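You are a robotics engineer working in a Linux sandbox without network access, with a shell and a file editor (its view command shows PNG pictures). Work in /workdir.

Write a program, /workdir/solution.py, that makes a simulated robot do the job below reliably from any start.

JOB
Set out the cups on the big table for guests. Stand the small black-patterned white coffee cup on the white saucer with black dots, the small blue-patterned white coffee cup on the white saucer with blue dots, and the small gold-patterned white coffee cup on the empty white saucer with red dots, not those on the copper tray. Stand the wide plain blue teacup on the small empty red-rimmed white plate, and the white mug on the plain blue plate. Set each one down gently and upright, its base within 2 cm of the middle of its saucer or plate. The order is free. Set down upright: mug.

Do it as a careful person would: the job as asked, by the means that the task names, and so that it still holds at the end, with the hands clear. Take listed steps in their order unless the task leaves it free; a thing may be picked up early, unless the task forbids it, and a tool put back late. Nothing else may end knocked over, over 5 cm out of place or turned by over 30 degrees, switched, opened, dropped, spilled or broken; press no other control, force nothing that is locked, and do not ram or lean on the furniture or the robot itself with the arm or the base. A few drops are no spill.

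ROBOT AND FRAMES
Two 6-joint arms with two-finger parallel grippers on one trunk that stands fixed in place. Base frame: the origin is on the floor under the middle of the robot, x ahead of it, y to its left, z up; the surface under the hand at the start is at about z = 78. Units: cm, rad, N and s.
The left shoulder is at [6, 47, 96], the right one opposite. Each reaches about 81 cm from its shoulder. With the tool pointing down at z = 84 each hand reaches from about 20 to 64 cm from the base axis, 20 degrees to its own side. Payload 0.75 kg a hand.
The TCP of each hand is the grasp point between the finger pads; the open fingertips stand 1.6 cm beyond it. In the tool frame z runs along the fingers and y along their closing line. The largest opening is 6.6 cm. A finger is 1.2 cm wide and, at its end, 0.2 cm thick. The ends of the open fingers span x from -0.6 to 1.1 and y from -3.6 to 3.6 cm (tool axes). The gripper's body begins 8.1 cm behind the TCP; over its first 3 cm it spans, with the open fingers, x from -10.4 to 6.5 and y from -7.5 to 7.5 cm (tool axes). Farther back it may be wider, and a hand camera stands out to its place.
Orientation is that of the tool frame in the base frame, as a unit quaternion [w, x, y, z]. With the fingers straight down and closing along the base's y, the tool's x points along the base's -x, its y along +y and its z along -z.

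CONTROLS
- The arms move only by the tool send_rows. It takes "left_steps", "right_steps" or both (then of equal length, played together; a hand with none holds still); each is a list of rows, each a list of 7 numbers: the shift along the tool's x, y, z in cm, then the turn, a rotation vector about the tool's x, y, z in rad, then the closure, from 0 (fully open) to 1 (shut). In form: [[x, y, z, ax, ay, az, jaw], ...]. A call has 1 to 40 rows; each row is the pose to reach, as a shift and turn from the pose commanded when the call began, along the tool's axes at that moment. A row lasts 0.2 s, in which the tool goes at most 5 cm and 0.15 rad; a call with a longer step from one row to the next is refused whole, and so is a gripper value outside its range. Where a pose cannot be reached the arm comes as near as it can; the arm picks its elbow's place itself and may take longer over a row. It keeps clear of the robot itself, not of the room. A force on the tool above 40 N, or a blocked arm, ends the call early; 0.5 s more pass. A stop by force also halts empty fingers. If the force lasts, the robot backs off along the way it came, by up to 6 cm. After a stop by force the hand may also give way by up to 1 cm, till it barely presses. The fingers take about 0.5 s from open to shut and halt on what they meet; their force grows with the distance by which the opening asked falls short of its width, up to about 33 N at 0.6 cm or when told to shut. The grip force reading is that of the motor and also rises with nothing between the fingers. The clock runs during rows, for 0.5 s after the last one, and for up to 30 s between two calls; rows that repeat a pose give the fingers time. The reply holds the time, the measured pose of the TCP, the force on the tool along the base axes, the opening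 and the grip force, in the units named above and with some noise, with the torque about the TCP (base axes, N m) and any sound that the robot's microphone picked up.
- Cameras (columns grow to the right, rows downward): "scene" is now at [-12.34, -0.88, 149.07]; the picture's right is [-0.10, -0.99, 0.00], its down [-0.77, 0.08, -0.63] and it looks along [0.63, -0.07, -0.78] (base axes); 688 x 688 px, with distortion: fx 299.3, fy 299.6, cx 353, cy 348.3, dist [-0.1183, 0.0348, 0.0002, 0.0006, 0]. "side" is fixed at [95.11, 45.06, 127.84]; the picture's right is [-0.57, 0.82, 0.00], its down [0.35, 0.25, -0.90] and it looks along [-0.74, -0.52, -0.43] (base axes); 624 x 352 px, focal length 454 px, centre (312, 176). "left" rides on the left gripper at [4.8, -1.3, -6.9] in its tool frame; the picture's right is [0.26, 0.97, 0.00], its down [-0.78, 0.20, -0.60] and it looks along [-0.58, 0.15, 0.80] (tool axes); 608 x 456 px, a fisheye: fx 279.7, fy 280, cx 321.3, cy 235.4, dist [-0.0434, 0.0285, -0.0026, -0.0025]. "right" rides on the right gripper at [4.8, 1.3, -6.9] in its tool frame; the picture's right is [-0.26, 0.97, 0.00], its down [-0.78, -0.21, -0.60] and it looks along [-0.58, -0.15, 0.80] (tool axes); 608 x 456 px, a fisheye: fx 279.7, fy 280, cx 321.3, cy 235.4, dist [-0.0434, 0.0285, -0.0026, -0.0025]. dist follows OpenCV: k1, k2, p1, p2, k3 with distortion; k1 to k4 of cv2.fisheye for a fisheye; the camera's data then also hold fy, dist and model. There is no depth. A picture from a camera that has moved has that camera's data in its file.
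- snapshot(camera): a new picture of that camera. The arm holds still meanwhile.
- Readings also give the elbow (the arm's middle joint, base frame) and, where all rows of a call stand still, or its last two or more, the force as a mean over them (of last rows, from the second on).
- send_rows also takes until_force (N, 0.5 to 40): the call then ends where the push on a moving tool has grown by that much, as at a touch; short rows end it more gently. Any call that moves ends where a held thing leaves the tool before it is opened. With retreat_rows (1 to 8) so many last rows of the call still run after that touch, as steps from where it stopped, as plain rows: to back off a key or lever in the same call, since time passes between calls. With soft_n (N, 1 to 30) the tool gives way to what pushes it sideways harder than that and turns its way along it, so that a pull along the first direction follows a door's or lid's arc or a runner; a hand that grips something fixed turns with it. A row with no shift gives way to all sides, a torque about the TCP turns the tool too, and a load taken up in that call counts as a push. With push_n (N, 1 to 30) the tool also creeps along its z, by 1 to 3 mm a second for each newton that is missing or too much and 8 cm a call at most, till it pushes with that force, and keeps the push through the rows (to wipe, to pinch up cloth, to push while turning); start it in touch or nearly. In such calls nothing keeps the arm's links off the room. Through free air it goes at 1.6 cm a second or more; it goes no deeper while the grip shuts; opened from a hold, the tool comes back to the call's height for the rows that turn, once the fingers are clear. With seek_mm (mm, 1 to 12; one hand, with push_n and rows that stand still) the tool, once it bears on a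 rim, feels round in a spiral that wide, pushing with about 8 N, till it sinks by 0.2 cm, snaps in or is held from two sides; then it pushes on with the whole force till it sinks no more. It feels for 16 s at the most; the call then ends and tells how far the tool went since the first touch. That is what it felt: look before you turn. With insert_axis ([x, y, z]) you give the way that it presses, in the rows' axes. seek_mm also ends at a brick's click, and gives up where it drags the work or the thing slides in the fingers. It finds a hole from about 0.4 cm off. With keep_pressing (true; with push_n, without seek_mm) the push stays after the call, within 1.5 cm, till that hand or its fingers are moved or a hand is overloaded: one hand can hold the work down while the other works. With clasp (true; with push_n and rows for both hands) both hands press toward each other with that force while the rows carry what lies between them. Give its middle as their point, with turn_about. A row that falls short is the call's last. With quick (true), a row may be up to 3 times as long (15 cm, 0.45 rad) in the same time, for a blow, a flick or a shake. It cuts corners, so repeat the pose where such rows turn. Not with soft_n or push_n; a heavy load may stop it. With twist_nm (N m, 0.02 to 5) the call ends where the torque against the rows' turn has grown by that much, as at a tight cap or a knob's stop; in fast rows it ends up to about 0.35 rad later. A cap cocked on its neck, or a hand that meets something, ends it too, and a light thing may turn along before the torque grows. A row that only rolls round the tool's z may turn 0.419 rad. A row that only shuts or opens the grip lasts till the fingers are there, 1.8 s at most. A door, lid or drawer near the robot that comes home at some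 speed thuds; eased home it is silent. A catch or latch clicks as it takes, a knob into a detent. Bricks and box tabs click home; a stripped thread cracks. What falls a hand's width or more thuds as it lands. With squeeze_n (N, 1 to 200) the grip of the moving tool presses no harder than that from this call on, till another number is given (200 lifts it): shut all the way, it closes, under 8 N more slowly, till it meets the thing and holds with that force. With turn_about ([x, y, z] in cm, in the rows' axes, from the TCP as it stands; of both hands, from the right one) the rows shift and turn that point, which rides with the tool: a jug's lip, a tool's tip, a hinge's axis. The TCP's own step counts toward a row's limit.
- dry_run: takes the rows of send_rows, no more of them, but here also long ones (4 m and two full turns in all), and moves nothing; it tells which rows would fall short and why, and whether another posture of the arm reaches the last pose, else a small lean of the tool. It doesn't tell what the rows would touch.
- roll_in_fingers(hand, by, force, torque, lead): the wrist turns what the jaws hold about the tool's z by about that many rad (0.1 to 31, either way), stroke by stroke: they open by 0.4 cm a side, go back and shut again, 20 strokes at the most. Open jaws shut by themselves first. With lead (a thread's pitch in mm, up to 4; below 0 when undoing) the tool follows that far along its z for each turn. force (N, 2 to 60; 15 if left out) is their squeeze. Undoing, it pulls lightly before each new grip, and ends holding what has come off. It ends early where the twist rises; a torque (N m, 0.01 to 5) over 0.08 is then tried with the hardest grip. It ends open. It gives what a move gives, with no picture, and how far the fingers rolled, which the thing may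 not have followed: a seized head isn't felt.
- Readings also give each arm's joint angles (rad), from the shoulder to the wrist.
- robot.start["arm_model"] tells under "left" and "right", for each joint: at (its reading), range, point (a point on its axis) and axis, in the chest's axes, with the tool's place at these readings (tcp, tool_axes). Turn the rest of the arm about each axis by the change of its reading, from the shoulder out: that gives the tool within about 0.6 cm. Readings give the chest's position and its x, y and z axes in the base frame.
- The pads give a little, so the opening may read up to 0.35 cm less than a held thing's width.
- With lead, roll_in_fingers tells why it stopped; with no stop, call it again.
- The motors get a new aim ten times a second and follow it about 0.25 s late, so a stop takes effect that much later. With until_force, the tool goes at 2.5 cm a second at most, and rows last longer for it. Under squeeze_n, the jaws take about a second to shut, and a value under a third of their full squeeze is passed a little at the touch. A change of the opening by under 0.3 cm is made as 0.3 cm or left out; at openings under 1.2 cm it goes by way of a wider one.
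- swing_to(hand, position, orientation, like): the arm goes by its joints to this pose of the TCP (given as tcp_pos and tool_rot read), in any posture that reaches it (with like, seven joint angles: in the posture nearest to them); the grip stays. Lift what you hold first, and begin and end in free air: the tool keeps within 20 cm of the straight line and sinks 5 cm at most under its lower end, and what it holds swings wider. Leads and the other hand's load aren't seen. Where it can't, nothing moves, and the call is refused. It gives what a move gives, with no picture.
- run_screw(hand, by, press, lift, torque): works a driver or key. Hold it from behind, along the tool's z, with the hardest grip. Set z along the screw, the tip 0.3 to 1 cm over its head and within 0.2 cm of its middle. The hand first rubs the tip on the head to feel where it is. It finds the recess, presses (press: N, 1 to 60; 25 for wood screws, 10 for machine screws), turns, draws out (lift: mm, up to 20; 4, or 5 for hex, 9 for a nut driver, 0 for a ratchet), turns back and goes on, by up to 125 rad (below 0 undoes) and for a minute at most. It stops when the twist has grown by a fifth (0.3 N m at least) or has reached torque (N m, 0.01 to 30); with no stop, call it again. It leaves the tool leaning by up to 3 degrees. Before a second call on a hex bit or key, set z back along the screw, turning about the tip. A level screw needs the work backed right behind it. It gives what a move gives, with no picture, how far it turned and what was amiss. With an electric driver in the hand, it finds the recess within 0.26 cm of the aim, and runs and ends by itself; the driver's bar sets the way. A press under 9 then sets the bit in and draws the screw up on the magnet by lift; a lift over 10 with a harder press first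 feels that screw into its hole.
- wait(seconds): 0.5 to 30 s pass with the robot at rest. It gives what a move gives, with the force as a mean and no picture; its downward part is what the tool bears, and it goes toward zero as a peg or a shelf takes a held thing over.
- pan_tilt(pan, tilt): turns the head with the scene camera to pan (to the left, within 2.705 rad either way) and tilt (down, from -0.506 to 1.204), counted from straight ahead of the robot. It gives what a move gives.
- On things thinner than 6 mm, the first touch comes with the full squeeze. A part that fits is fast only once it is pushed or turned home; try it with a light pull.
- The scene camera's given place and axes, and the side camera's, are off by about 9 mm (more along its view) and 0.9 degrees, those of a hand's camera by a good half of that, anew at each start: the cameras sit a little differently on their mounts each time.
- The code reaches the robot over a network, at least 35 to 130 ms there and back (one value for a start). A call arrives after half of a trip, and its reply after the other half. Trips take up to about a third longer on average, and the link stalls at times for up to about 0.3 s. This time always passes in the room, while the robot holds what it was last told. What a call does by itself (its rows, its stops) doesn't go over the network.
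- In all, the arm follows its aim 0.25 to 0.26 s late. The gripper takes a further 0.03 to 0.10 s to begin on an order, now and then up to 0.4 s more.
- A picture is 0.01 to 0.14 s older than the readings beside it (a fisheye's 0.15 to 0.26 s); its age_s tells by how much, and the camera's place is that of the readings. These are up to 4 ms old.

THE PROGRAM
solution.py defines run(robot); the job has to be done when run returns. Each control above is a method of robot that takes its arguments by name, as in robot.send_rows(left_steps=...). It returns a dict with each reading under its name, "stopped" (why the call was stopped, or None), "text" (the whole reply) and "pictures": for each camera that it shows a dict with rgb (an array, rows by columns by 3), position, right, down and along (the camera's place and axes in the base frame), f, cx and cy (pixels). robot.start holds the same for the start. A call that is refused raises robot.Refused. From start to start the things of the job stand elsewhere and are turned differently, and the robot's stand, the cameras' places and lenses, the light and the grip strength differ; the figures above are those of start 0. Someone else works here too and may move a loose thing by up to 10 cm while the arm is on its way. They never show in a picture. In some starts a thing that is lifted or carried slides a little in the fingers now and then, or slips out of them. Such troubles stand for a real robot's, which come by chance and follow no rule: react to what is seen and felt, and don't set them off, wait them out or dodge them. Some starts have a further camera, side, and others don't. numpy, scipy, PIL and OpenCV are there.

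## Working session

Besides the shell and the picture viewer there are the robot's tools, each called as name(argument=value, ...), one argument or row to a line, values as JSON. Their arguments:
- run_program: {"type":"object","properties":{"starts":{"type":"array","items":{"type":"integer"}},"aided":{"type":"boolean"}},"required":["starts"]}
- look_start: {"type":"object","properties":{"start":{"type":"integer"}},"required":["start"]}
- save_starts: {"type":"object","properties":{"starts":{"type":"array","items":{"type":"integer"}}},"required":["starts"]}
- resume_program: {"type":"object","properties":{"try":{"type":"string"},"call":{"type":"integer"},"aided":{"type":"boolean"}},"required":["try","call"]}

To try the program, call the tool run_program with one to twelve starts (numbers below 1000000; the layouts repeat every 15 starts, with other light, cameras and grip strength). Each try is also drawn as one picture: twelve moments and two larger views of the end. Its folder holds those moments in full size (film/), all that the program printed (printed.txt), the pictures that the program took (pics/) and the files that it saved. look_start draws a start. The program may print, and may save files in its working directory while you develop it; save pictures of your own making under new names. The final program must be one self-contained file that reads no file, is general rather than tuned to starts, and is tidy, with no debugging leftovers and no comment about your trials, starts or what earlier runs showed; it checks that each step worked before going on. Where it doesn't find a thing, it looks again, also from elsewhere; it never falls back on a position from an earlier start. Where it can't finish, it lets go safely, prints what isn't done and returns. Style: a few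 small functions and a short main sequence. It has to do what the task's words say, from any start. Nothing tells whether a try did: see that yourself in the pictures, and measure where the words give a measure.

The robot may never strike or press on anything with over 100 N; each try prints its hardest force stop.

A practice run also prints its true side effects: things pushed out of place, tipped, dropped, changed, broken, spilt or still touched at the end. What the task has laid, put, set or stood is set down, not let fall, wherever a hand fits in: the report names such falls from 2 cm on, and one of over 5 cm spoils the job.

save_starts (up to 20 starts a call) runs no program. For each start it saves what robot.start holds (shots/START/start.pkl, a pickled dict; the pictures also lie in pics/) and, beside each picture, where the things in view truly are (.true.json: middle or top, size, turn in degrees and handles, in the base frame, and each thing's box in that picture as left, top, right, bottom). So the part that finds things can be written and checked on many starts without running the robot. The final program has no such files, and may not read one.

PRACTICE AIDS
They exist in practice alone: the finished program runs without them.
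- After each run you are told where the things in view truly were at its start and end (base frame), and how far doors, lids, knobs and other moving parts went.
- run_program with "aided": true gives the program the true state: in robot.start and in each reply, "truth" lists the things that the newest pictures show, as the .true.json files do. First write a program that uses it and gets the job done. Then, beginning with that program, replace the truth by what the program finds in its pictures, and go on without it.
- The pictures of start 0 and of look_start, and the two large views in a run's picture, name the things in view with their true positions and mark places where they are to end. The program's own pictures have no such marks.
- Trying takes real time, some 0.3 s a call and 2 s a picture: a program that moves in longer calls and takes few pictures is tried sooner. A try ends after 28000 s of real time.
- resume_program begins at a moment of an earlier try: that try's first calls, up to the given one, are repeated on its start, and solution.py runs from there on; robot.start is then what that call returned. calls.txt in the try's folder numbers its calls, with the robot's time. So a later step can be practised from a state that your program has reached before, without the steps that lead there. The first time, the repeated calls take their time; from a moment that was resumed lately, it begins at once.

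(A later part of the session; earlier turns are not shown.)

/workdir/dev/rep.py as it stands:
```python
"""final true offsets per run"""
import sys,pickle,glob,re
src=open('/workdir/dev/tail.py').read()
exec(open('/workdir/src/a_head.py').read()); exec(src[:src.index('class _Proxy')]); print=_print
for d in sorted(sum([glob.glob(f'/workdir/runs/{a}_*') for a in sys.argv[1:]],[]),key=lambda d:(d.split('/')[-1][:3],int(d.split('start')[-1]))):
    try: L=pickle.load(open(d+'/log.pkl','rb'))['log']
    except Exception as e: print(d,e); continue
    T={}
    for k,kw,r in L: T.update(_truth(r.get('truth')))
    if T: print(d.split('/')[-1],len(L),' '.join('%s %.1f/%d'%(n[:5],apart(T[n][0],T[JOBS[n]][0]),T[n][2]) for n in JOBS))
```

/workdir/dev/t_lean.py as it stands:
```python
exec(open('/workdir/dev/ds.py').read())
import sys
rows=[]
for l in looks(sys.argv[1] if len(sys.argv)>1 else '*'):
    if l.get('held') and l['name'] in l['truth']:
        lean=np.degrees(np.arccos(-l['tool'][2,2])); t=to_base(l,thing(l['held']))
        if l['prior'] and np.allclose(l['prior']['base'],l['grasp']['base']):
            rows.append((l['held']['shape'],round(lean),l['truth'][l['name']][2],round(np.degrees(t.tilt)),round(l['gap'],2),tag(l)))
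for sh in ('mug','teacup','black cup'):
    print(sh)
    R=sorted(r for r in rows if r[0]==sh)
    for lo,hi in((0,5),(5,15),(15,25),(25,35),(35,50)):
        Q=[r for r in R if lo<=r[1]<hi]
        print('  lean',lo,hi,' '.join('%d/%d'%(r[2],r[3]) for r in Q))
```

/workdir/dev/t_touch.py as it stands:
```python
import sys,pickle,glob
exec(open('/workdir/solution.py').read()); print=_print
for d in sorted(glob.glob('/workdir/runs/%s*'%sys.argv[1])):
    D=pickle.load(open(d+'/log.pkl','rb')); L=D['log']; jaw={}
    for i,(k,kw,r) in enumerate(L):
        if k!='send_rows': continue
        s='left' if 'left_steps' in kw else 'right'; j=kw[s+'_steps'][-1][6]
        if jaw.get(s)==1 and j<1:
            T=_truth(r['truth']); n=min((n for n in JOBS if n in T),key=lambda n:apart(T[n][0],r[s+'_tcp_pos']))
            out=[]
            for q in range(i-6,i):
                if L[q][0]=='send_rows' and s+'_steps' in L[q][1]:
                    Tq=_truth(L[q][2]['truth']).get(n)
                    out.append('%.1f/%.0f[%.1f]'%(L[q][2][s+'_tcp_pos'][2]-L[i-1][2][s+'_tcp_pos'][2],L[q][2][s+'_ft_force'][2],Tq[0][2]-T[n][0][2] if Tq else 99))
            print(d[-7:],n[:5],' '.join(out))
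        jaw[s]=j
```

```bash
cd /workdir && python3 dev/rep.py 011; for s in 27 29; do echo == $s; grep -v "pinch cost\|handle err\|map err" runs/011_start$s/out.txt | cut -c1-160 | grep -B4 "met its rim"; done; grep -h "STOP\|TRUTH" runs/011*/out.txt | cut -c1-170
```

```text
011_start9 175 black 0.8/0 mug 0.3/0 teacu 0.2/0 blue  0.6/0 gold  0.5/0
011_start16 157 black 0.3/0 mug 0.2/0 teacu 0.3/0 blue  0.6/0 gold  0.5/0
011_start17 134 black 0.4/0 mug 0.5/0 teacu 0.2/0 blue  0.3/0 gold  0.1/0
011_start18 132 black 0.3/0 mug 0.3/0 teacu 0.1/0 blue  0.3/0 gold  0.5/0
011_start19 132 black 0.1/0 mug 0.2/0 teacu 0.2/0 blue  0.2/0 gold  0.2/0
011_start20 142 black 0.2/0 mug 0.2/0 teacu 0.3/0 blue  0.5/0 gold  0.4/0
011_start21 152 black 0.1/0 mug 0.4/0 teacu 0.3/0 blue  0.2/0 gold  0.2/0
011_start22 154 black 0.2/0 mug 0.5/0 teacu 0.4/0 blue  0.2/0 gold  0.1/0
011_start23 153 black 0.4/0 mug 0.2/0 teacu 0.3/0 blue  0.6/0 gold  0.2/0
011_start25 141 black 0.8/0 mug 0.4/0 teacu 0.2/0 blue  0.9/0 gold  0.6/0
011_start27 174 black 0.6/0 mug 0.1/0 teacu 0.1/0 blue  0.1/0 gold  0.7/0
011_start29 153 black 0.6/0 mug 0.2/0 teacu 0.2/0 blue  0.2/0 gold  0.5/0
== 27
survey #89 missing - | scores [0.55 0.61 0.59 0.65 0.56 0.61 0.42 0.64 0.72 0.77] | set {'black cup': 0.7, 'mug': 0.3, 'teacup': 0.2}
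PLAN blue cup [24.19  8.9  78.  ] right yaw 90 lean 20 -> dish [ 42.57 -11.89  78.  ]
   track #91 blue cup 0.60 shift [-0.34  0.14 -0.72] err [ 0.01  0.21 -0.72] tilt 0/0
   track #94 blue cup 0.55 shift [-0.08 -0.13 -0.11] err [-0.07  0.08 -0.83] tilt 0/0
blue cup: a finger met its rim
== 29
survey #106 missing - | scores [0.62 0.71 0.51 0.56 0.64 0.53 0.43 0.6  0.62 0.71] | set {'black cup': 0.6, 'mug': 0.8, 'teacup': 0.8, 'blue cup': 0.7}
PLAN gold cup [ 23.05 -14.47  78.  ] left yaw -91 lean 30 -> dish [42.41 12.46 78.  ]
   track #108 gold cup 0.57 shift [-0.03  0.07  0.16] err [-0.23 -0.08  0.16] tilt 0/0
   track #111 gold cup 0.55 shift [ 0.12  0.02 -0.03] err [-0.1  -0.06  0.13] tilt 0/0
gold cup: a finger met its rim
survey #117 missing - | scores [0.62 0.71 0.51 0.56 0.64 0.53 0.43 0.6  0.62 0.71] | set {'black cup': 0.6, 'mug': 0.8, 'teacup': 0.7, 'blue cup': 0.6}
PLAN gold cup [ 23.05 -14.47  78.  ] left yaw -91 lean 30 -> dish [42.4  12.46 78.  ]
   track #119 gold cup 0.58 shift [-0.02  0.07  0.17] err [-0.22 -0.07  0.17] tilt 0/0
   track #122 gold cup 0.53 shift [ 0.13 -0.01 -0.04] err [-0.09 -0.09  0.13] tilt 0/0
gold cup: a finger met its rim
   TRUTH moved black cup (array([32.22,  3.29, 78.  ]), -112.0, 0) -> (array([24.98,  1.  , 78.  ]), -109.0, 0)
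   TRUTH moved mug (array([29.  , 25.7 , 78.05]), -90.0, 0) -> (array([32.27, 19.8 , 78.05]), -89.0, 0)
   TRUTH moved black cup (array([25.09, -1.74, 78.  ]), -18.0, 0) -> (array([31.29, -4.94, 78.  ]), -18.0, 0)
```

```bash
cd /workdir && python3 dev/t_touch.py 011 | awk '{print $1,$2,$NF,$(NF-1)}' | awk '{printf "%s | ", $0; if (NR%4==0) print ""}' | cut -c1-200; echo; python3 dev/t_lean.py '011*'; grep -h "load #" runs/011*/out.txt | awk '{s=$0; sub(/.*slide \[/,"",s); sub(/\].*/,"",s); split(s,a," "); if (a[3]>0.7||a[3]<-0.7) print}' | cut -c1-170
```

```text
start16 black 0.0/6[0.0] 0.1/4[0.0] | start16 mug 0.0/8[0.0] 0.1/5[0.0] | start16 teacu 0.0/11[0.1] 0.1/5[0.1] | start16 blue 0.0/8[0.0] 0.0/7[0.0] | 
start16 gold 0.0/13[0.0] 0.1/2[0.1] | start16 gold 0.0/10[0.0] 0.0/4[0.0] | start17 black 0.0/8[0.1] 0.0/3[0.1] | start17 mug 0.0/8[0.1] 0.1/5[0.2] | 
start17 teacu 0.0/9[0.0] 0.1/7[0.0] | start17 blue 0.0/8[0.0] 0.0/6[0.0] | start17 gold 0.0/10[0.0] 0.0/8[0.0] | start18 black 0.0/8[0.0] 0.0/4[0.0] | 
start18 mug 0.0/10[0.0] 0.1/6[0.1] | start18 teacu 0.0/17[0.0] 0.0/10[0.0] | start18 blue 0.0/10[0.1] 0.0/7[0.1] | start18 gold 0.0/10[0.0] 0.0/6[0.0] | 
start19 black 0.0/9[0.1] 0.1/4[0.1] | start19 mug 0.0/13[0.0] 0.1/4[0.1] | start19 teacu 0.0/11[0.1] 0.0/6[0.1] | start19 blue 0.0/9[0.1] 0.0/3[0.1] | 
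start19 gold 0.0/11[0.1] 0.0/7[0.0] | start20 black 0.0/10[0.2] 0.0/7[0.1] | start20 mug 0.0/19[0.0] 0.0/12[0.0] | start20 teacu 0.0/16[0.0] 0.0/12[0.1] | 
start20 blue 0.0/7[0.0] 0.1/4[0.1] | start20 gold 0.0/12[0.1] 0.0/8[0.1] | start21 black 0.0/5[0.6] 0.1/4[0.7] | start21 mug 0.0/14[0.0] 0.0/8[0.1] | 
start21 teacu 0.0/14[0.0] 0.1/7[0.0] | start21 blue 0.0/10[0.0] 0.1/5[0.0] | start21 blue 0.0/9[0.1] 0.1/4[0.1] | start21 gold 0.0/10[0.0] 0.0/3[0.0] | 
start22 black 0.0/12[0.1] 0.0/8[0.1] | start22 mug 0.0/14[0.0] 0.1/9[0.0] | start22 teacu 0.0/9[0.1] 0.1/6[0.1] | start22 blue 0.0/8[0.0] 0.0/5[0.0] | 
start22 blue 0.0/6[0.2] 0.1/5[0.2] | start22 gold 0.0/9[0.0] 0.1/6[0.0] | start23 black 0.0/3[1.2] 0.0/4[1.2] | start23 mug 0.0/8[0.0] 0.1/5[0.1] | 
start23 teacu 0.0/13[0.1] 0.1/5[0.0] | start23 blue 0.0/8[0.1] -0.0/8[0.1] | start23 gold 0.0/9[0.1] 0.0/5[0.0] | start23 gold 0.0/9[0.0] 0.0/6[0.0] | 
start25 black 0.0/10[0.1] 0.0/5[0.1] | start25 mug 0.0/12[0.2] 0.0/4[0.2] | start25 teacu 0.0/10[0.1] 0.0/6[0.1] | start25 blue 0.0/10[0.1] 0.0/8[0.1] | 
start25 gold 0.0/6[0.0] 0.1/4[0.1] | start27 black 0.0/2[0.1] -0.0/-3[0.1] | start27 mug 0.0/18[0.0] 0.0/12[0.0] | start27 teacu 0.0/10[0.1] 0.0/6[0.1] | 
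start27 blue 0.0/7[0.1] 0.0/6[0.1] | start27 gold 0.0/14[0.0] 0.0/8[0.0] | start27 gold 0.0/7[0.0] 0.0/6[0.0] | start29 black 0.0/10[0.2] 0.0/5[0.2] | 
start29 mug 0.0/11[0.0] 0.0/10[0.0] | start29 teacu 0.0/9[0.0] 0.1/5[0.0] | start29 blue 0.0/8[0.0] 0.0/5[0.0] | start29 gold 0.0/4[0.1] 0.1/6[0.2] | 
_start9 black 0.0/10[0.0] 0.0/2[0.1] | _start9 mug 0.0/12[0.1] 0.1/4[0.1] | _start9 teacu 0.0/16[0.1] 0.0/11[0.1] | _start9 blue 0.0/6[0.1] 0.0/6[0.1] | 
_start9 blue 0.0/8[0.0] 0.0/8[0.0] | _start9 gold 0.0/8[0.0] 0.0/5[0.0] | _start9 gold 0.0/10[0.0] 0.1/3[0.1] | 

mug
  lean 0 5 0/1 0/1 0/1 1/1 1/3 2/1 2/1 2/2 3/2 3/3 4/3 4/4
  lean 5 15 
  lean 15 25 
  lean 25 35 
  lean 35 50 
teacup
  lean 0 5 
  lean 5 15 0/2 1/0 1/1 1/1 1/1 1/1 1/2 1/2 1/2 2/0 2/1 2/2
  lean 15 25 
  lean 25 35 
  lean 35 50 
black cup
  lean 0 5 2/2 2/2 2/2 3/1 1/1 3/3
  lean 5 15 1/2 2/2 2/3 0/2 1/1 1/2 2/1 2/2 6/1
  lean 15 25 2/1 2/2 3/2 3/2 3/2 3/3 3/3 3/4 4/3 4/3 5/3 5/4 0/2 1/1 1/2 2/1 3/1 4/1
  lean 25 35 3/1 2/3 3/1 3/3 4/3 5/3 8/3 9/5 3/3 4/2
  lean 35 50 
   load #22 0.38 gap 0.51 slide [-0.27 -0.31  0.71] turn 3 [29.35 -3.49 80.99] tilt 3 err [ 0.16  0.16 -0.91] tilt 3/2
   load #70 0.59 gap 0.28 slide [-0.03 -0.07  0.77] turn 5 [ 41.64 -32.17  81.56] tilt 5 err [ 0.2  -0.23 -0.15] tilt 5/4
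   load #127 0.27 gap 0.65 slide [0.04 0.01 0.94] turn 4 [43.35 11.98 81.81] tilt 4 err [ 0.21 -1.33 -0.1 ] tilt 4/7
```

```bash
cd /workdir && cat src/a_head.py && cat src/d_arm.py
```

```text
"""Stand five cups on their saucers and plates.

The head camera maps the table, a hand camera guides the last centimetres.
Each cup is pinched by its wall, carried low and lowered until it touches.
Units: cm, rad, N; all places are in the base frame.
"""
import itertools
from dataclasses import dataclass, field, replace

import cv2
import numpy as np
from scipy.spatial.transform import Rotation

TABLE_Z = 78.0
UP = np.array([0.0, 0.0, 1.0])
ROUND = np.linspace(0, 2 * np.pi, 48, endpoint=False)
WHITE, BLUE = -0.55, -1.6       # log(red / blue) of a glaze, relative to the table's wood


@dataclass(frozen=True)
class Shape:
    profile: tuple              # (radius, height) of the outside, from foot to rim
    tone: float = WHITE
    wall: float = 0.0           # from the rim's outer edge to the next line inside it
    handle: tuple = ()          # cups: (radius, height) along the handle
    bite: float = 0.0           # cups: how far the fingertips reach below the rim
    flare: float = 0.0          # cups: slope of the wall over that stretch
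    well: float = 0.0           # dishes: height of the floor

    @property
    def is_cup(self):
        return bool(self.handle)

    @property
    def radius(self):
        return self.profile[-1][0]

    @property
    def height(self):
        return self.profile[-1][1]


COFFEE_CUP = Shape(((1.65, 0), (2.5, 1.6), (2.8, 2.4), (2.88, 5.2)), wall=0.25, bite=2.6, flare=0.02,
                   handle=((3.0, 4.5), (4.0, 4.5), (4.35, 4.0), (4.35, 2.7), (3.9, 2.2), (2.9, 2.1)))
TEACUP = Shape(((1.9, 0), (2.75, 1), (3.55, 2), (4.0, 3), (4.25, 4.5), (4.4, 6.2)), BLUE, wall=0.2, bite=2.9, flare=0.12,
               handle=((4.5, 5.2), (6.0, 5.2), (6.6, 4.2), (5.8, 2.9), (4.0, 2.6)))
MUG = Shape(((3.0, 0), (3.19, 8.5)), wall=0.41, bite=3.0, flare=0.02,
            handle=((3.4, 7.3), (5.6, 7.3), (6.1, 6.7), (6.1, 3.6), (5.6, 3.0), (3.3, 2.8)))
SAUCER = Shape(((5.07, 1.6),), well=0.5)
WHITE_PLATE = Shape(((7.45, 2.1),), wall=0.5, well=0.7)
BLUE_PLATE = Shape(((8.15, 2.1),), BLUE, wall=0.45, well=0.7)

# name: (shape, hue of the printed pattern: below 0 cold, above 0 warm)
THINGS = {
    "mug": (MUG, 0),
    "teacup": (TEACUP, 0),
    "black cup": (COFFEE_CUP, 0.06),
    "blue cup": (COFFEE_CUP, -0.09),
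    "gold cup": (COFFEE_CUP, 0.24),
    "blue plate": (BLUE_PLATE, 0),
    "red-rimmed plate": (WHITE_PLATE, 0),
    "black-dotted saucer": (SAUCER, 0.02),
    "blue-dotted saucer": (SAUCER, -0.16),
    "red-dotted saucer": (SAUCER, 0.2),
}
JOBS = {
    "black cup": "black-dotted saucer",
    "mug": "blue plate",
    "teacup": "red-rimmed plate",
    "blue cup": "blue-dotted saucer",
    "gold cup": "red-dotted saucer",
}


class Trouble(Exception):
    """A step did not work out; the job is taken up again after a fresh look."""


# ---------------------------------------------------------------- geometry

def turn(rotvec):
    return Rotation.from_rotvec(rotvec).as_matrix()


def rotvec(matrix):
    return Rotation.from_matrix(matrix).as_rotvec()


def unit(v):
    return v / (np.linalg.norm(v, axis=-1, keepdims=True) + 1e-12)


def heading(angle):
    return np.stack([np.cos(angle), np.sin(angle), np.zeros_like(angle)], -1)


def bearing(v):
    return np.arctan2(v[1], v[0])


def apart(a, b):
    """Distance over the table."""
    return np.linalg.norm((np.asarray(a) - b)[..., :2], axis=-1)


def upright_to(axis):
    """The shortest rotation that takes the vertical to this axis."""
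    return turn(unit(np.cross(UP, axis)) * np.arccos(np.clip(axis[2], -1, 1)))


def along(corners, count):
    """Evenly spaced points on a polyline, and its direction at each."""
    corners = np.asarray(corners, float)
    steps = np.diff(corners, axis=0)
    reach = np.r_[0, np.cumsum(np.linalg.norm(steps, axis=1))]
    at = (np.arange(count) + 0.5) / count * reach[-1]
    k = np.searchsorted(reach, at) - 1
    return corners[k] + unit(steps[k]) * (at - reach[k])[:, None], unit(steps[k])


@dataclass
class Thing:
    """A cup or dish as it was seen."""
    shape: Shape
    base: np.ndarray
    axis: np.ndarray = field(default_factory=UP.copy)
    handle: np.ndarray = field(default_factory=lambda: np.zeros(3))     # the way that it points
    score: float = 0.0
    hue: float = 0.0

    @property
    def rim(self):
        return self.base + self.axis * self.shape.height

    @property
    def floor(self):
        return self.base + UP * self.shape.well

    @property
    def tilt(self):
        return np.arccos(np.clip(self.axis[2], -1, 1))

    def ring(self, radius, height, angles=ROUND):
        return self.base + (heading(angles) * radius + UP * height) @ upright_to(self.axis).T

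    def body(self):
        return np.vstack([self.ring(r, z) for r, z in self.shape.profile])

    def handle_line(self):
        return self.base + np.array(self.shape.handle) @ [self.handle, self.axis]

    def in_tool(self, place, tool):
        return replace(self, base=(self.base - place) @ tool, axis=self.axis @ tool, handle=self.handle @ tool)

    def in_base(self, place, tool):
        return replace(self, base=place + tool @ self.base, axis=tool @ self.axis, handle=tool @ self.handle)


# ---------------------------------------------------------------- the arms

JOINTS = [0, 1, 3, 4, 5, 6]
PLAY = np.array([0.003, 0.015, 0.008, 0.0025, 0.004, 0.004])    # what friction takes from each joint's aim
DOWN = np.diag([-1.0, 1.0, -1.0])
WRIST = 20.0                    # from the TCP back to the wrist
TRAVEL_Z = TABLE_Z + 14         # here the empty hand passes over every cup
STAND_X, STAND_Z = 15.5, 83.0   # front and top of the robot's own stand
OPEN, HALF_OPEN, SHUT = 0.0, 0.5, 1.0


def finger_corners(gap, side):
    levels = ((1.6, 0.3, -0.2, 0.7), (0.1, 0.8, -0.5, 1.1), (-1.4, 1.3, -0.8, 1.5), (-4.5, 4.2, -2.0, 2.0))
    return [(x, side * (gap / 2 + y), z) for z, thick, *xs in levels for x in xs for y in (0, thick)]


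def blend(first, last, shares):
    """Poses (places, orientations) part of the way from one pose to another."""
    shares = np.asarray(shares)[..., None]
    return first[0] + shares * (last[0] - first[0]), turn(shares * rotvec(last[1] @ first[1].T)) @ first[1]


class Arm:
    """One arm, with its pose corrected for the errors of its readings."""

    def __init__(self, robot, side):
        self.robot, self.side = robot, side
        self.sign = 1 if side == "left" else -1
        model, chest = robot.start["arm_model"][side], np.array(robot.start["chest position"])
        self.home = np.array(model["at"])[JOINTS]
        self.pivots = np.array(model["point"])[JOINTS] + chest
        self.hinges = unit(np.array(model["axis"])[JOINTS])
        self.home_pose = np.array(model["tcp"]) + chest, np.array(model["tool_axes"]).T
        self.shoulder = self.pivots[1]
        self.skew = np.eye(3)               # turns the orientation as read into the true one
        self.mount = np.zeros(3)            # how far the camera sits off its given place, in tool axes
        self.lead = np.zeros(6)             # the way that each joint moved last
        self.jaw = OPEN
        self.read(robot.start)

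    def read(self, reply):
        w, x, y, z = reply[self.side + "_tool_rot"]
        self.tool = self.skew @ Rotation.from_quat([x, y, z, w]).as_matrix()
        self.tcp = np.array(reply[self.side + "_tcp_pos"], float)
        self.joints = np.array(reply[self.side + "_joint angles"])[JOINTS]
        self.gap = reply[self.side + "_finger_gap"]

    @property
    def pose(self):
        return self.tcp, self.tool

    @property
    def holding(self):
        return self.jaw == SHUT and self.gap > 0.08

    def forward(self, joints):
        """The TCP's place, its orientation and the Jacobian at these joint angles."""
        axes, shift, hinges, pivots = np.eye(3), np.zeros(3), [], []
        for hinge, pivot, swing in zip(self.hinges, self.pivots, turn(self.hinges * (joints - self.home)[:, None])):
            hinges.append(axes @ hinge)
            pivots.append(axes @ pivot + shift)
            axes, shift = axes @ swing, shift + axes @ (pivot - swing @ pivot)
        tcp = axes @ self.home_pose[0] + shift
        return tcp, axes @ self.home_pose[1], np.hstack([np.cross(hinges, tcp - pivots), hinges]).T

    def inverse(self, place, axes, joints):
        for _ in range(5):
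            tcp, now, jacobian = self.forward(joints)
            step = np.linalg.lstsq(jacobian, np.r_[place - tcp, rotvec(axes @ now.T)], rcond=None)[0]
            joints = joints + np.clip(step, -0.2, 0.2)
        if np.abs(step).max() > 0.01:
            raise Trouble("a place is out of reach")
        return joints

    def send(self, rows):
        try:
            reply = self.robot.send_rows(**{self.side + "_steps": np.array(rows, float).tolist()})
        except self.robot.Refused as refusal:
            raise Trouble(f"a move was refused: {refusal}")
        self.read(reply)
        if reply["stopped"]:
            self.lead = np.zeros(6)
            raise Trouble(reply["stopped"])

    def go(self, place, tool, step=2.5):
        """Move in a straight line, aiming each joint ahead by what its friction takes."""
        swing = np.linalg.norm(rotvec(tool @ self.tool.T))
        count = min(int(max(np.linalg.norm(place - self.tcp) / step, swing / 0.09)) + 1, 39)
        joints, lead, rows = self.joints, self.lead, []
        model_error = self.forward(joints)[0] - self.tcp
        origin, origin_axes, _ = self.forward(joints + PLAY * lead)
        for point, axes in zip(*blend(self.pose, (place, tool), np.arange(1, count + 1) / count)):
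            before, joints = joints, self.inverse(point + model_error, self.skew.T @ axes, joints)
            lead = np.clip(lead + (joints - before) / 0.002, -1, 1)
            aim, aim_axes, _ = self.forward(joints + PLAY * lead)
            rows.append([*(aim - origin) @ origin_axes, *rotvec(origin_axes.T @ aim_axes), self.jaw])
        self.lead = lead
        self.send(rows + rows[-1:])

    def grip(self, jaw):
        self.jaw = jaw
        self.send([[0, 0, 0, 0, 0, 0, jaw]] * 4)

    def touch_down(self, place, tool):
        """Sink over a place in small steps until something bears the hand; the first may only take up play."""
        for step in range(40):
            height = self.tcp[2]
            self.go(np.r_[place[:2], height - 0.4], tool, 0.21)
            if step > 0 and height - self.tcp[2] < 0.15:
                return

    def park(self):
        """Take the hand straight up, and out of the head camera's view of the cups."""
        if self.tcp[2] < TRAVEL_Z - 1:
            self.go(np.r_[self.tcp[:2], TRAVEL_Z], self.tool, 1.0)
        self.go(np.array([23, 42 * self.sign, TABLE_Z + 22]), turn(-0.3 * self.sign * UP) @ DOWN)

    def look(self):
        view = View(self.robot.snapshot(camera=self.side)["pictures"][self.side])
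        view.position = self.tcp + self.skew @ (view.position - self.tcp) + self.tool @ self.mount
        view.axes = view.axes @ self.skew.T
        for side in (-1, 1):
            view.hide(self.tcp + np.array(finger_corners(self.gap, side)) @ self.tool.T)
        return view


def fit_mount(arm, view):
    """Where the camera really sits on the hand, from the edges of the open fingertips."""
    tip = np.array([(-0.73, 3.3, -1.4), (-0.2, 3.3, 1.6), (0.7, 3.3, 1.6), (0.7, 3.64, 1.6), (1.45, 4.55, -1.4)])
    edges = [along(tip[k:k + 2] * [1, side, 1], count) for side in (-1, 1) for k, count in ((0, 20), (1, 10), (3, 20))]
    points, directions = (np.vstack(part) @ arm.tool.T for part in zip(*edges))

    def score(changes, level):
        return view.edge_score(arm.tcp + points - (changes @ arm.tool.T)[:, None], directions, level)

    view.shown[:] = 1
    return best_fit(score, (0.4, 0.35, 0.55), 600)


def fit_skew(arm, view, things):
    """How the hand is really turned, and how far the map is off, from the outlines of all things."""
    outlines = [outline(thing, view.position) for thing in things if apart(thing.base, arm.tcp) < 30]
    points, directions = (np.vstack(part)[::2] for part in zip(*outlines))

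    def score(changes, level):
        turns = turn(changes[:, :3])
        return view.edge_score((points - changes[:, None, 3:] - arm.tcp) @ turns + arm.tcp, directions @ turns, level)

    change, value = best_fit(score, (0.05, 0.05, 0.05, 1.2, 1.2, 0.4), 2000)
    return turn(change[:3]), change[3:], value


def calibrate(arm, table):
    """Find the errors of the hand and its camera; return the error of the head camera's map."""
    middle = np.median([thing.base for name, thing in table.things.items() if name in JOBS], 0)
    fits = []
    for offset in ((-2, 10, 19), (0, 16, 22), (-3, 6, 16)):
        arm.go(middle * [1, 0, 1] + np.multiply(offset, [1, arm.sign, 1]), DOWN)
        view = arm.look()
        mount, mount_score = fit_mount(arm, view)
        view.position += arm.tool @ mount
        skew, map_error, score = fit_skew(arm, view, table.things.values())
        fits.append((min(score, 0.7 * mount_score), mount, skew, map_error))
        if fits[-1][0] > 0.28:
            break
    _, arm.mount, arm.skew, map_error = max(fits, key=lambda entry: entry[0])
    arm.tool = arm.skew @ arm.tool
    arm.park()
    return map_error * [1, 1, 0]
```

```bash
cd /workdir && cat src/e_plan.py && cat src/f_steps.py && cat dev/tail.py
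```

```text
# ---------------------------------------------------------------- choosing grips and ways

CARRY_Z = TABLE_Z + 4.2         # a carried cup's base: over the dishes' rims, and no higher than need be
EASY, HOPELESS = 9.0, 40.0      # efforts
FINGERTIP = np.array([0.25, 0.0, 1.6])
HAND = np.array([
    *(corner for gap in (0.3, 3.3) for side in (-1, 1) for corner in finger_corners(gap, side)),
    *itertools.product((3, 7), (-3.4, 0, 3.4), [-5]),                           # camera
    *itertools.product((-10.4, -5, 0, 6.5), (-7.5, -3.7, 0, 3.7, 7.5), [-8.1]),  # body
])


def effort(arm, table, places, tools, corners, obstacles):
    """How awkward these poses are: for the arm's reach, the wrist's roll and the room round the corners."""
    raised = np.concatenate([places[..., :2], np.maximum(places[..., 2:], TRAVEL_Z)], -1)
    reach = np.linalg.norm(raised - WRIST * tools[..., 2] @ arm.skew - arm.shoulder, axis=-1)
    outward = unit((places - arm.shoulder)[..., :2])
    roll = np.arccos(np.clip((outward * unit(-tools[..., :2, 0])).sum(-1), -1, 1))
    points = places[..., None, :] + corners @ np.swapaxes(tools, -1, -2)
    beside = apart(points[..., None, :], obstacles[:, :3]) - obstacles[:, 2]
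    room = np.maximum(beside, points[..., 2:] - obstacles[:, 3]).min((-1, -2))
    room = np.minimum(room, np.maximum(points[..., 0] - STAND_X, points[..., 2] - STAND_Z).min(-1))
    among_clutter = points[..., 0].max(-1) - table.dish_row() - 6
    excess = (reach - 51) / 3, (reach - 56) / 0.6, (2.5 - room) / 1.0, (1 - room) / 0.3, (roll - 1.2) / 0.3, among_clutter / 3
    return sum(np.maximum(value, 0) ** 2 for value in excess)


def pinch_pose(cup, yaw, side, lean):
    """The pose with one finger inside the cup's wall and one outside."""
    shape, frame = cup.shape, upright_to(cup.axis) @ turn(yaw * UP) @ DOWN
    tool = frame @ turn([side * shape.flare, 0, 0]) @ turn([0, -lean, 0])
    radius = shape.radius - shape.wall / 2 - shape.flare * shape.bite / 2
    wall = cup.rim + side * radius * frame[:, 1] - cup.axis * np.cos(lean) * shape.bite / 2
    return wall - tool @ (FINGERTIP - UP * shape.bite / 2), tool


def with_load(held):
    return np.vstack([HAND, held.body()[::4], held.handle_line()])


def best_setting(arm, table, name, held, tool, goal, turn_cost=0.2):
    """The easiest (effort, pose) that stands a held cup upright on the goal, from this orientation of the tool."""
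    spins = np.radians(np.arange(-150, 151, 15))
    tools = turn(spins[:, None] * UP) @ upright_to(tool @ held.axis).T @ tool
    places = goal.floor - tools @ held.base
    costs = effort(arm, table, places, tools, with_load(held), table.obstacles(name)) + turn_cost * spins ** 2
    return costs.min(), (places[costs.argmin()], tools[costs.argmin()])


def best_pinch(arms, table, name, goal):
    """The easiest (effort, arm, pose) for taking a cup to a goal."""
    cup, best = table.things[name], (np.inf, None, None)
    grips = list(itertools.product(np.radians(np.arange(-180, 180, 15)), (-1, 1), np.radians([0, 10, 20, 30])))
    places, tools = (np.array(part) for part in zip(*(pinch_pose(cup, *grip) for grip in grips)))
    leaning = np.array([(lean * cup.shape.height / 1.45) ** 2 for _, _, lean in grips])
    for arm in arms:
        costs = effort(arm, table, places, tools, HAND, table.obstacles(name, with_body=True)) + leaning
        for k in np.argsort(costs):
            if costs[k] >= min(best[0], 2 * HOPELESS):
                break
            pose = places[k], tools[k]
            cost = costs[k] + best_setting(arm, table, name, cup.in_tool(*pose), pose[1], goal)[0]
            if cost < best[0]:
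                best = cost, arm, pose
    return best


def plan(arms, table, name):
    """The arm, pinch and goal for a cup's next move: to its dish, or to a spot that both arms reach."""
    goal = table.things[JOBS[name]]
    cost, arm, pose = best_pinch(arms, table, name, goal)
    if cost > EASY:
        cup, spot = table.things[name], table.free_spot(name, np.array([STAND_X + 9, 0, 0]))
        first = best_pinch(arms, table, name, spot)
        table.things[name] = replace(cup, base=spot.base, axis=UP)
        second = best_pinch(arms, table, name, goal)
        table.things[name] = cup
        if apart(cup.base, spot.base) > 3 and max(first[0], second[0]) < cost - 2:
            (cost, arm, pose), goal = first, spot
    if cost > HOPELESS:
        raise Trouble("no safe grip was found")
    return arm, pose, goal


def best_way(arm, table, name, held, last):
    """Poses that take the held cup round the others to the last pose, or over them if there is no way round."""
    shifts = np.array(list(itertools.product(range(-12, 13, 2), range(-12, 13, 2), [0])), float)
    shares, ways = np.linspace(0, 1, 10), []
    first = arm.tcp + UP * (CARRY_Z - held.in_base(*arm.pose).base[2]), arm.tool
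    for lift in (0, 3, 6):
        start, end = ((place + lift * UP, tool) for place, tool in (first, last))
        middle, halfway = blend(start, end, 0.5)
        via = (middle + shifts)[:, None], halfway
        legs = blend(start, via, shares), blend(via, end, shares)
        costs = np.max([effort(arm, table, *leg, with_load(held), table.obstacles(name)) for leg in legs], (0, 2))
        costs += 0.1 * (apart(via[0], start[0]) + apart(via[0], end[0]))[:, 0] + lift
        ways.append((costs.min(), [start, (middle + shifts[costs.argmin()], halfway), end, last]))
    return min(ways, key=lambda way: way[0])[1]


# ---------------------------------------------------------------- the steps

def above(pose, height):
    return np.r_[pose[0][:2], height], pose[1]


def look_at_cup(arm, cup):
    view = arm.look()
    seen = track(view, cup)
    if seen is None:
        raise Trouble("it is no longer where it was")
    return replace(seen, handle=find_handle(view, seen))


def look_at_load(arm, held):
    """Measure how the cup hangs in the fingers; return that and the view of what lies beyond it."""
    if not arm.holding:
        raise Trouble("it slipped out of the fingers")
    view, cup = arm.look(), held.in_base(*arm.pose)
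    spread, doubt = (0.3, 0.3, 0.4, 0.04, 0.04), (0.02, 0.02, 0.02, 4, 4)
    fits = [fit(view, replace(cup, base=cup.base - slide * cup.axis), spread, doubt) for slide in range(4)]
    best = fits[np.argmax([fitted.score - 0.01 * slide for slide, fitted in enumerate(fits)])]
    cup = best if best.score > 0.2 else cup
    view.hide(cup.body())
    return cup.in_tool(*arm.pose), view


def pinch(arm, table, name, pose, goal):
    """Close in on the cup by sight and pinch its wall; return the cup in tool axes."""
    arm.jaw = HALF_OPEN
    arm.go(*above(pose, TRAVEL_Z))
    table.things[name] = cup = look_at_cup(arm, table.things[name])
    cost, _, (place, tool) = best_pinch([arm], table, name, goal)
    if cost > HOPELESS:
        raise Trouble("no safe grip was found")
    arm.go(*above((place, tool), TRAVEL_Z))
    arm.go(place + cup.axis * (cup.shape.bite + 1.2), tool, 1.5)
    shift = look_at_cup(arm, cup).base - cup.base
    if np.linalg.norm(shift) > 1.0:
        raise Trouble("it is being moved")
    for height in (cup.shape.bite - 1.2, 0):
        aim = place + shift + cup.axis * height
        arm.go(aim, tool, 0.6)
        if arm.tcp[2] > aim[2] + 0.7:
            raise Trouble("a finger met its rim")
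    arm.grip(SHUT)
    if not arm.holding:
        raise Trouble("the fingers missed it")
    return cup.in_tool(place, tool)


def lift(arm, held):
    """Raise the cup and check that the fingers still have enough of it."""
    arm.go(arm.tcp + UP * (CARRY_Z - held.in_base(*arm.pose).base[2]), arm.tool, 0.8)
    held, _ = look_at_load(arm, held)
    if (held.rim - FINGERTIP) @ held.axis < 1.2:
        raise Trouble("it slid to the fingertips")
    return held


def deliver(arm, table, name, held, goal):
    """Carry the cup to the goal, centre it by sight and stand it there."""
    for _ in range(6):
        near = apart(held.in_base(*arm.pose).base, goal.base) < 3
        cost, (place, tool) = best_setting(arm, table, name, held, arm.tool, goal, 100 if near else 0.2)
        if cost > HOPELESS:
            raise Trouble("its place can't be reached with this grip")
        hover = place + UP * (CARRY_Z - goal.floor[2]), tool
        for pose in [hover] if near else best_way(arm, table, name, held, hover):
            if np.linalg.norm(pose[0] - arm.tcp) > 0.5:
                arm.go(*pose, 1.8)
        held, view = look_at_load(arm, held)
        seen = track(view, goal) if goal.shape.well else goal
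        if seen is None:
            table.survey([JOBS[name]])
        goal = seen or table.things[JOBS[name]]
        if seen and apart(held.in_base(*arm.pose).base, goal.base) < 1.3:
            place, tool = best_setting(arm, table, name, held, arm.tool, goal, 1e4)[1]
            arm.go(place + 1.2 * UP, tool, 0.6)
            arm.touch_down(place, tool)
            table.things[name] = replace(held.in_base(*arm.pose), axis=UP)
            arm.grip(HALF_OPEN)
            return
    raise Trouble("it could not be brought over its place")


def withdraw(arm):
    """Open the fingers, but only on a cup that stands, and take the hand away."""
    for _ in range(3):
        try:
            if arm.holding:
                arm.touch_down(*arm.pose)
            if arm.jaw == SHUT:
                arm.grip(HALF_OPEN)
            return arm.park()
        except Trouble as trouble:
            print(f"{arm.side} hand: {trouble}")


def serve(arms, table, name):
    """Take one cup to its dish, or a stage of the way."""
    if not table.seen >= {name, JOBS[name]}:
        raise Trouble("the cup or its dish can't be seen")
    table.placed.discard(name)
    arm, pose, goal = plan(arms, table, name)
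    try:
        held = lift(arm, pinch(arm, table, name, pose, goal))
        try:
            deliver(arm, table, name, held, goal)
            if goal.shape.well:
                table.placed.add(name)
        except Trouble as trouble:
            if not arm.holding:
                raise
            print(f"{name}: {trouble}; putting it aside")
            deliver(arm, table, name, held, table.free_spot(name, arm.tcp))
    finally:
        if arm.jaw == SHUT:
            table.things[name] = replace(table.things[name], base=np.r_[arm.tcp[:2], TABLE_Z])
        withdraw(arm)


def prepare(arms, table):
    """Map the table and find the errors of the cameras and hands."""
    for arm in arms:
        arm.park()
    table.survey()
    if not table.seen & JOBS.keys() or not table.seen - JOBS.keys():
        raise Trouble("the cups and dishes can't be found")
    table.camera_error = np.mean([calibrate(arm, table) for arm in arms], 0)


def serve_all(arms, table):
    """Go on until a fresh look shows each cup on its dish, or its tries are used up."""
    tries = dict.fromkeys(JOBS, 0)
    while True:
        table.survey()
        name = next((name for name in JOBS if not table.is_set(name) and tries[name] < 6), None)
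        if name is None:
            return
        tries[name] += 1
        try:
            serve(arms, table, name)
        except Trouble as trouble:
            print(f"{name}: {trouble}")


def run(robot):
    arms = [Arm(robot, "left"), Arm(robot, "right")]
    table = Table(robot, arms)
    try:
        prepare(arms, table)
        serve_all(arms, table)
    except Trouble as trouble:
        print(f"Stopped: {trouble}")
    for name, dish in JOBS.items():
        print(f"The {name} stands on the {dish}." if table.is_set(name) else f"Not done: the {name} on the {dish}.")


# ======== development only
import pickle as _pickle, time as _time
np.set_printoptions(precision=2, suppress=True, linewidth=200)
_NAMES = {"black patterned coffee cup": "black cup", "blue patterned coffee cup": "blue cup", "gold patterned coffee cup": "gold cup",
          "mug": "mug", "teacup": "teacup", "black patterned coffee saucer": "black-dotted saucer", "blue patterned coffee saucer": "blue-dotted saucer",
          "tea saucer": "red-dotted saucer", "meze plate": "red-rimmed plate", "blue dessert plate": "blue plate"}
_TRUE, _LOG, _OUT = {}, [], []
wrap = lambda a: (a + np.pi) % (2 * np.pi) - np.pi
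_print = print
def print(*a):
    _OUT.append(" ".join(str(x) for x in a))
def _truth(truth):
    out = {}
    for t in truth or []:
        if t["name"] in _NAMES:
            c = np.array(t["centre"], float); n = _NAMES[t["name"]]
            if n in JOBS and t["tilt"] < 30:
                c -= (THINGS[n][0].handle and {"mug": 1.6, "teacup": 1.3}.get(n, 0.85)) * heading(np.radians(t["yaw"]))
            c[2] -= THINGS[n][0].height / 2
            out[n] = (c, t["yaw"], t["tilt"])
    return out
class _Proxy:
    def __init__(s, r): s._r = r; s.start = r.start; s.Refused = r.Refused
    def __getattr__(s, k):
        f = getattr(s._r, k)
        def call(**kw):
            r = f(**kw)
            _LOG.append((k, kw, r))
            if r.get("truth"):
                for n, v in _truth(r["truth"]).items():
                    if n in _TRUE and (apart(v[0], _TRUE[n][0]) > 0.8 or abs(v[2] - _TRUE[n][2]) > 8) and v[0][2] < 79.5 and _TRUE[n][0][2] < 79.5: print("   TRUTH moved", n, _TRUE[n], "->", v)
                    _TRUE[n] = v
            if r.get("stopped"): print("   STOP call", len(_LOG), r["stopped"][:150])
            return r
        return call
def _err(n, t):
    if n not in _TRUE or t is None: return ""
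    return "err %s tilt %.0f/%.0f" % (t.base + (t.axis - UP) * t.shape.height / 2 - _TRUE[n][0], np.degrees(t.tilt), _TRUE[n][2])
def _wrap(name, after, owner=None):
    f = getattr(owner, name) if owner else globals()[name]
    def g(*a, **k):
        r = f(*a, **k); after(r, *a, **k); return r
    setattr(owner, name, g) if owner else globals().__setitem__(name, g)
def _near(t):
    c = [n for n in _TRUE if THINGS[n][0] == t.shape]
    return min(c, key=lambda n: apart(_TRUE[n][0], t.base)) if c else None
def _ang(tool): return "yaw %.0f lean %.0f" % (np.degrees(np.arctan2(-tool[1, 0], -tool[0, 0])), np.degrees(np.arccos(-tool[2, 2])))
def _survey(r, table, *a):
    print("survey #%d" % len(_LOG), "missing", set(THINGS) - table.seen or "-", "| scores", np.array([table.things[n].score for n in THINGS if n in table.seen]),
          "| set", {n: round(float(apart(table.things[n].base, table.things[JOBS[n]].base)), 1) for n in JOBS if table.seen >= {n, JOBS[n]} and apart(table.things[n].base, table.things[JOBS[n]].base) < 5})
    if _TRUE: print("   map err", np.array([apart(table.things[n].base, _TRUE[n][0]) for n in THINGS if n in table.seen and n in _TRUE]))
_wrap("survey", _survey, Table)
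_wrap("fit_mount", lambda r, arm, v: print("mount", arm.side, r[0], "%.2f" % r[1]))
_wrap("fit_skew", lambda r, arm, v, t: print("skew", arm.side, np.degrees(rotvec(r[0])), r[1], "%.2f" % r[2]))
_wrap("plan", lambda r, arms, table, n: print("PLAN", n, table.things[n].base, r[0].side, _ang(r[1][1]), "->", "dish" if r[2].shape.well else "relay", r[2].base))
_wrap("best_pinch", lambda r, arms, table, n, goal: print("   pinch cost %.1f" % r[0], r[1] and r[1].side, r[2] and _ang(r[2][1])))
_wrap("track", lambda r, v, t: print("   track #%d" % len(_LOG), _near(t), "LOST" if r is None else "%.2f shift %s" % (r.score, r.base - t.base), _err(_near(t), r)))
_wrap("look_at_load", lambda r, arm, h: print("   load #%d %.2f gap %.2f" % (len(_LOG), r[0].score, arm.gap), "slide", r[0].rim - h.rim, "turn %.0f" % np.degrees(np.arccos(min(1, r[0].axis @ h.axis))), r[0].in_base(*arm.pose).base, "tilt %.0f" % np.degrees(r[0].in_base(*arm.pose).tilt), _err(_near(r[0].in_base(*arm.pose)), r[0].in_base(*arm.pose))))
_wrap("best_way", lambda r, arm, *a: print("   way", arm.tcp, *[p[0] for p in r], _ang(r[-1][1])))
_wrap("look_at_cup", lambda r, arm, c: _near(r) and print("   handle err %.0f (was %.0f)" % tuple(np.degrees(np.arccos(np.clip(x.handle @ heading(np.radians(_TRUE[_near(r)][1])), -1, 1))) for x in (r, c))))
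_wrap("deliver", lambda r, arm, table, n, held, goal: print("   set #%d" % len(_LOG), n, _err(n, table.things[n]), "true offset", _TRUE and _TRUE[n][0] - _TRUE[JOBS[n]][0]))
_LOOKS, _STATE = [], {}
def _th(t): return None if t is None else dict(shape=[n for n in THINGS if THINGS[n][0] == t.shape][0], base=t.base.copy(), axis=t.axis.copy(), score=t.score, handle=t.handle.copy())
_wrap("look", lambda v, arm: _LOOKS.append(dict(call=len(_LOG), side=arm.side, lens={k: x for k, x in v.lens.items() if k != "rgb"}, position=v.position.copy(), axes=v.axes.copy(),
      tcp=arm.tcp.copy(), tool=arm.tool.copy(), gap=arm.gap, jaw=arm.jaw, truth=dict(_TRUE), **_STATE)), Arm)
_wrap("plan", lambda r, arms, table, n: _STATE.update(name=n))
_wrap("pinch", lambda r, *a: _STATE.update(grasp=_th(r)))
_wrap("look_at_load", lambda r, arm, h: _LOOKS[-1].update(prior=_th(h), held=_th(r[0])))
_wrap("track", lambda r, v, t: _LOOKS[-1].update(track=(_th(t), _th(r))))
_run = run
def run(robot):
    try:
        _run(_Proxy(robot))
    finally:
        keep = lambda r: {k: ({c: {a: b for a, b in p.items() if a != "rgb"} for c, p in v.items()} if k == "pictures" else v) for k, v in r.items()}
        _pickle.dump(dict(looks=_LOOKS, start=keep(robot.start), log=[(k, kw, keep(r)) for k, kw, r in _LOG]), open("log.pkl", "wb"))
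        open("out.txt", "w").write("\n".join(_OUT) + "\n")
        _print("\n".join(l[:160] for l in _OUT if not l.startswith((" ", "survey", "mount", "skew", "PLAN", "The "))))
```

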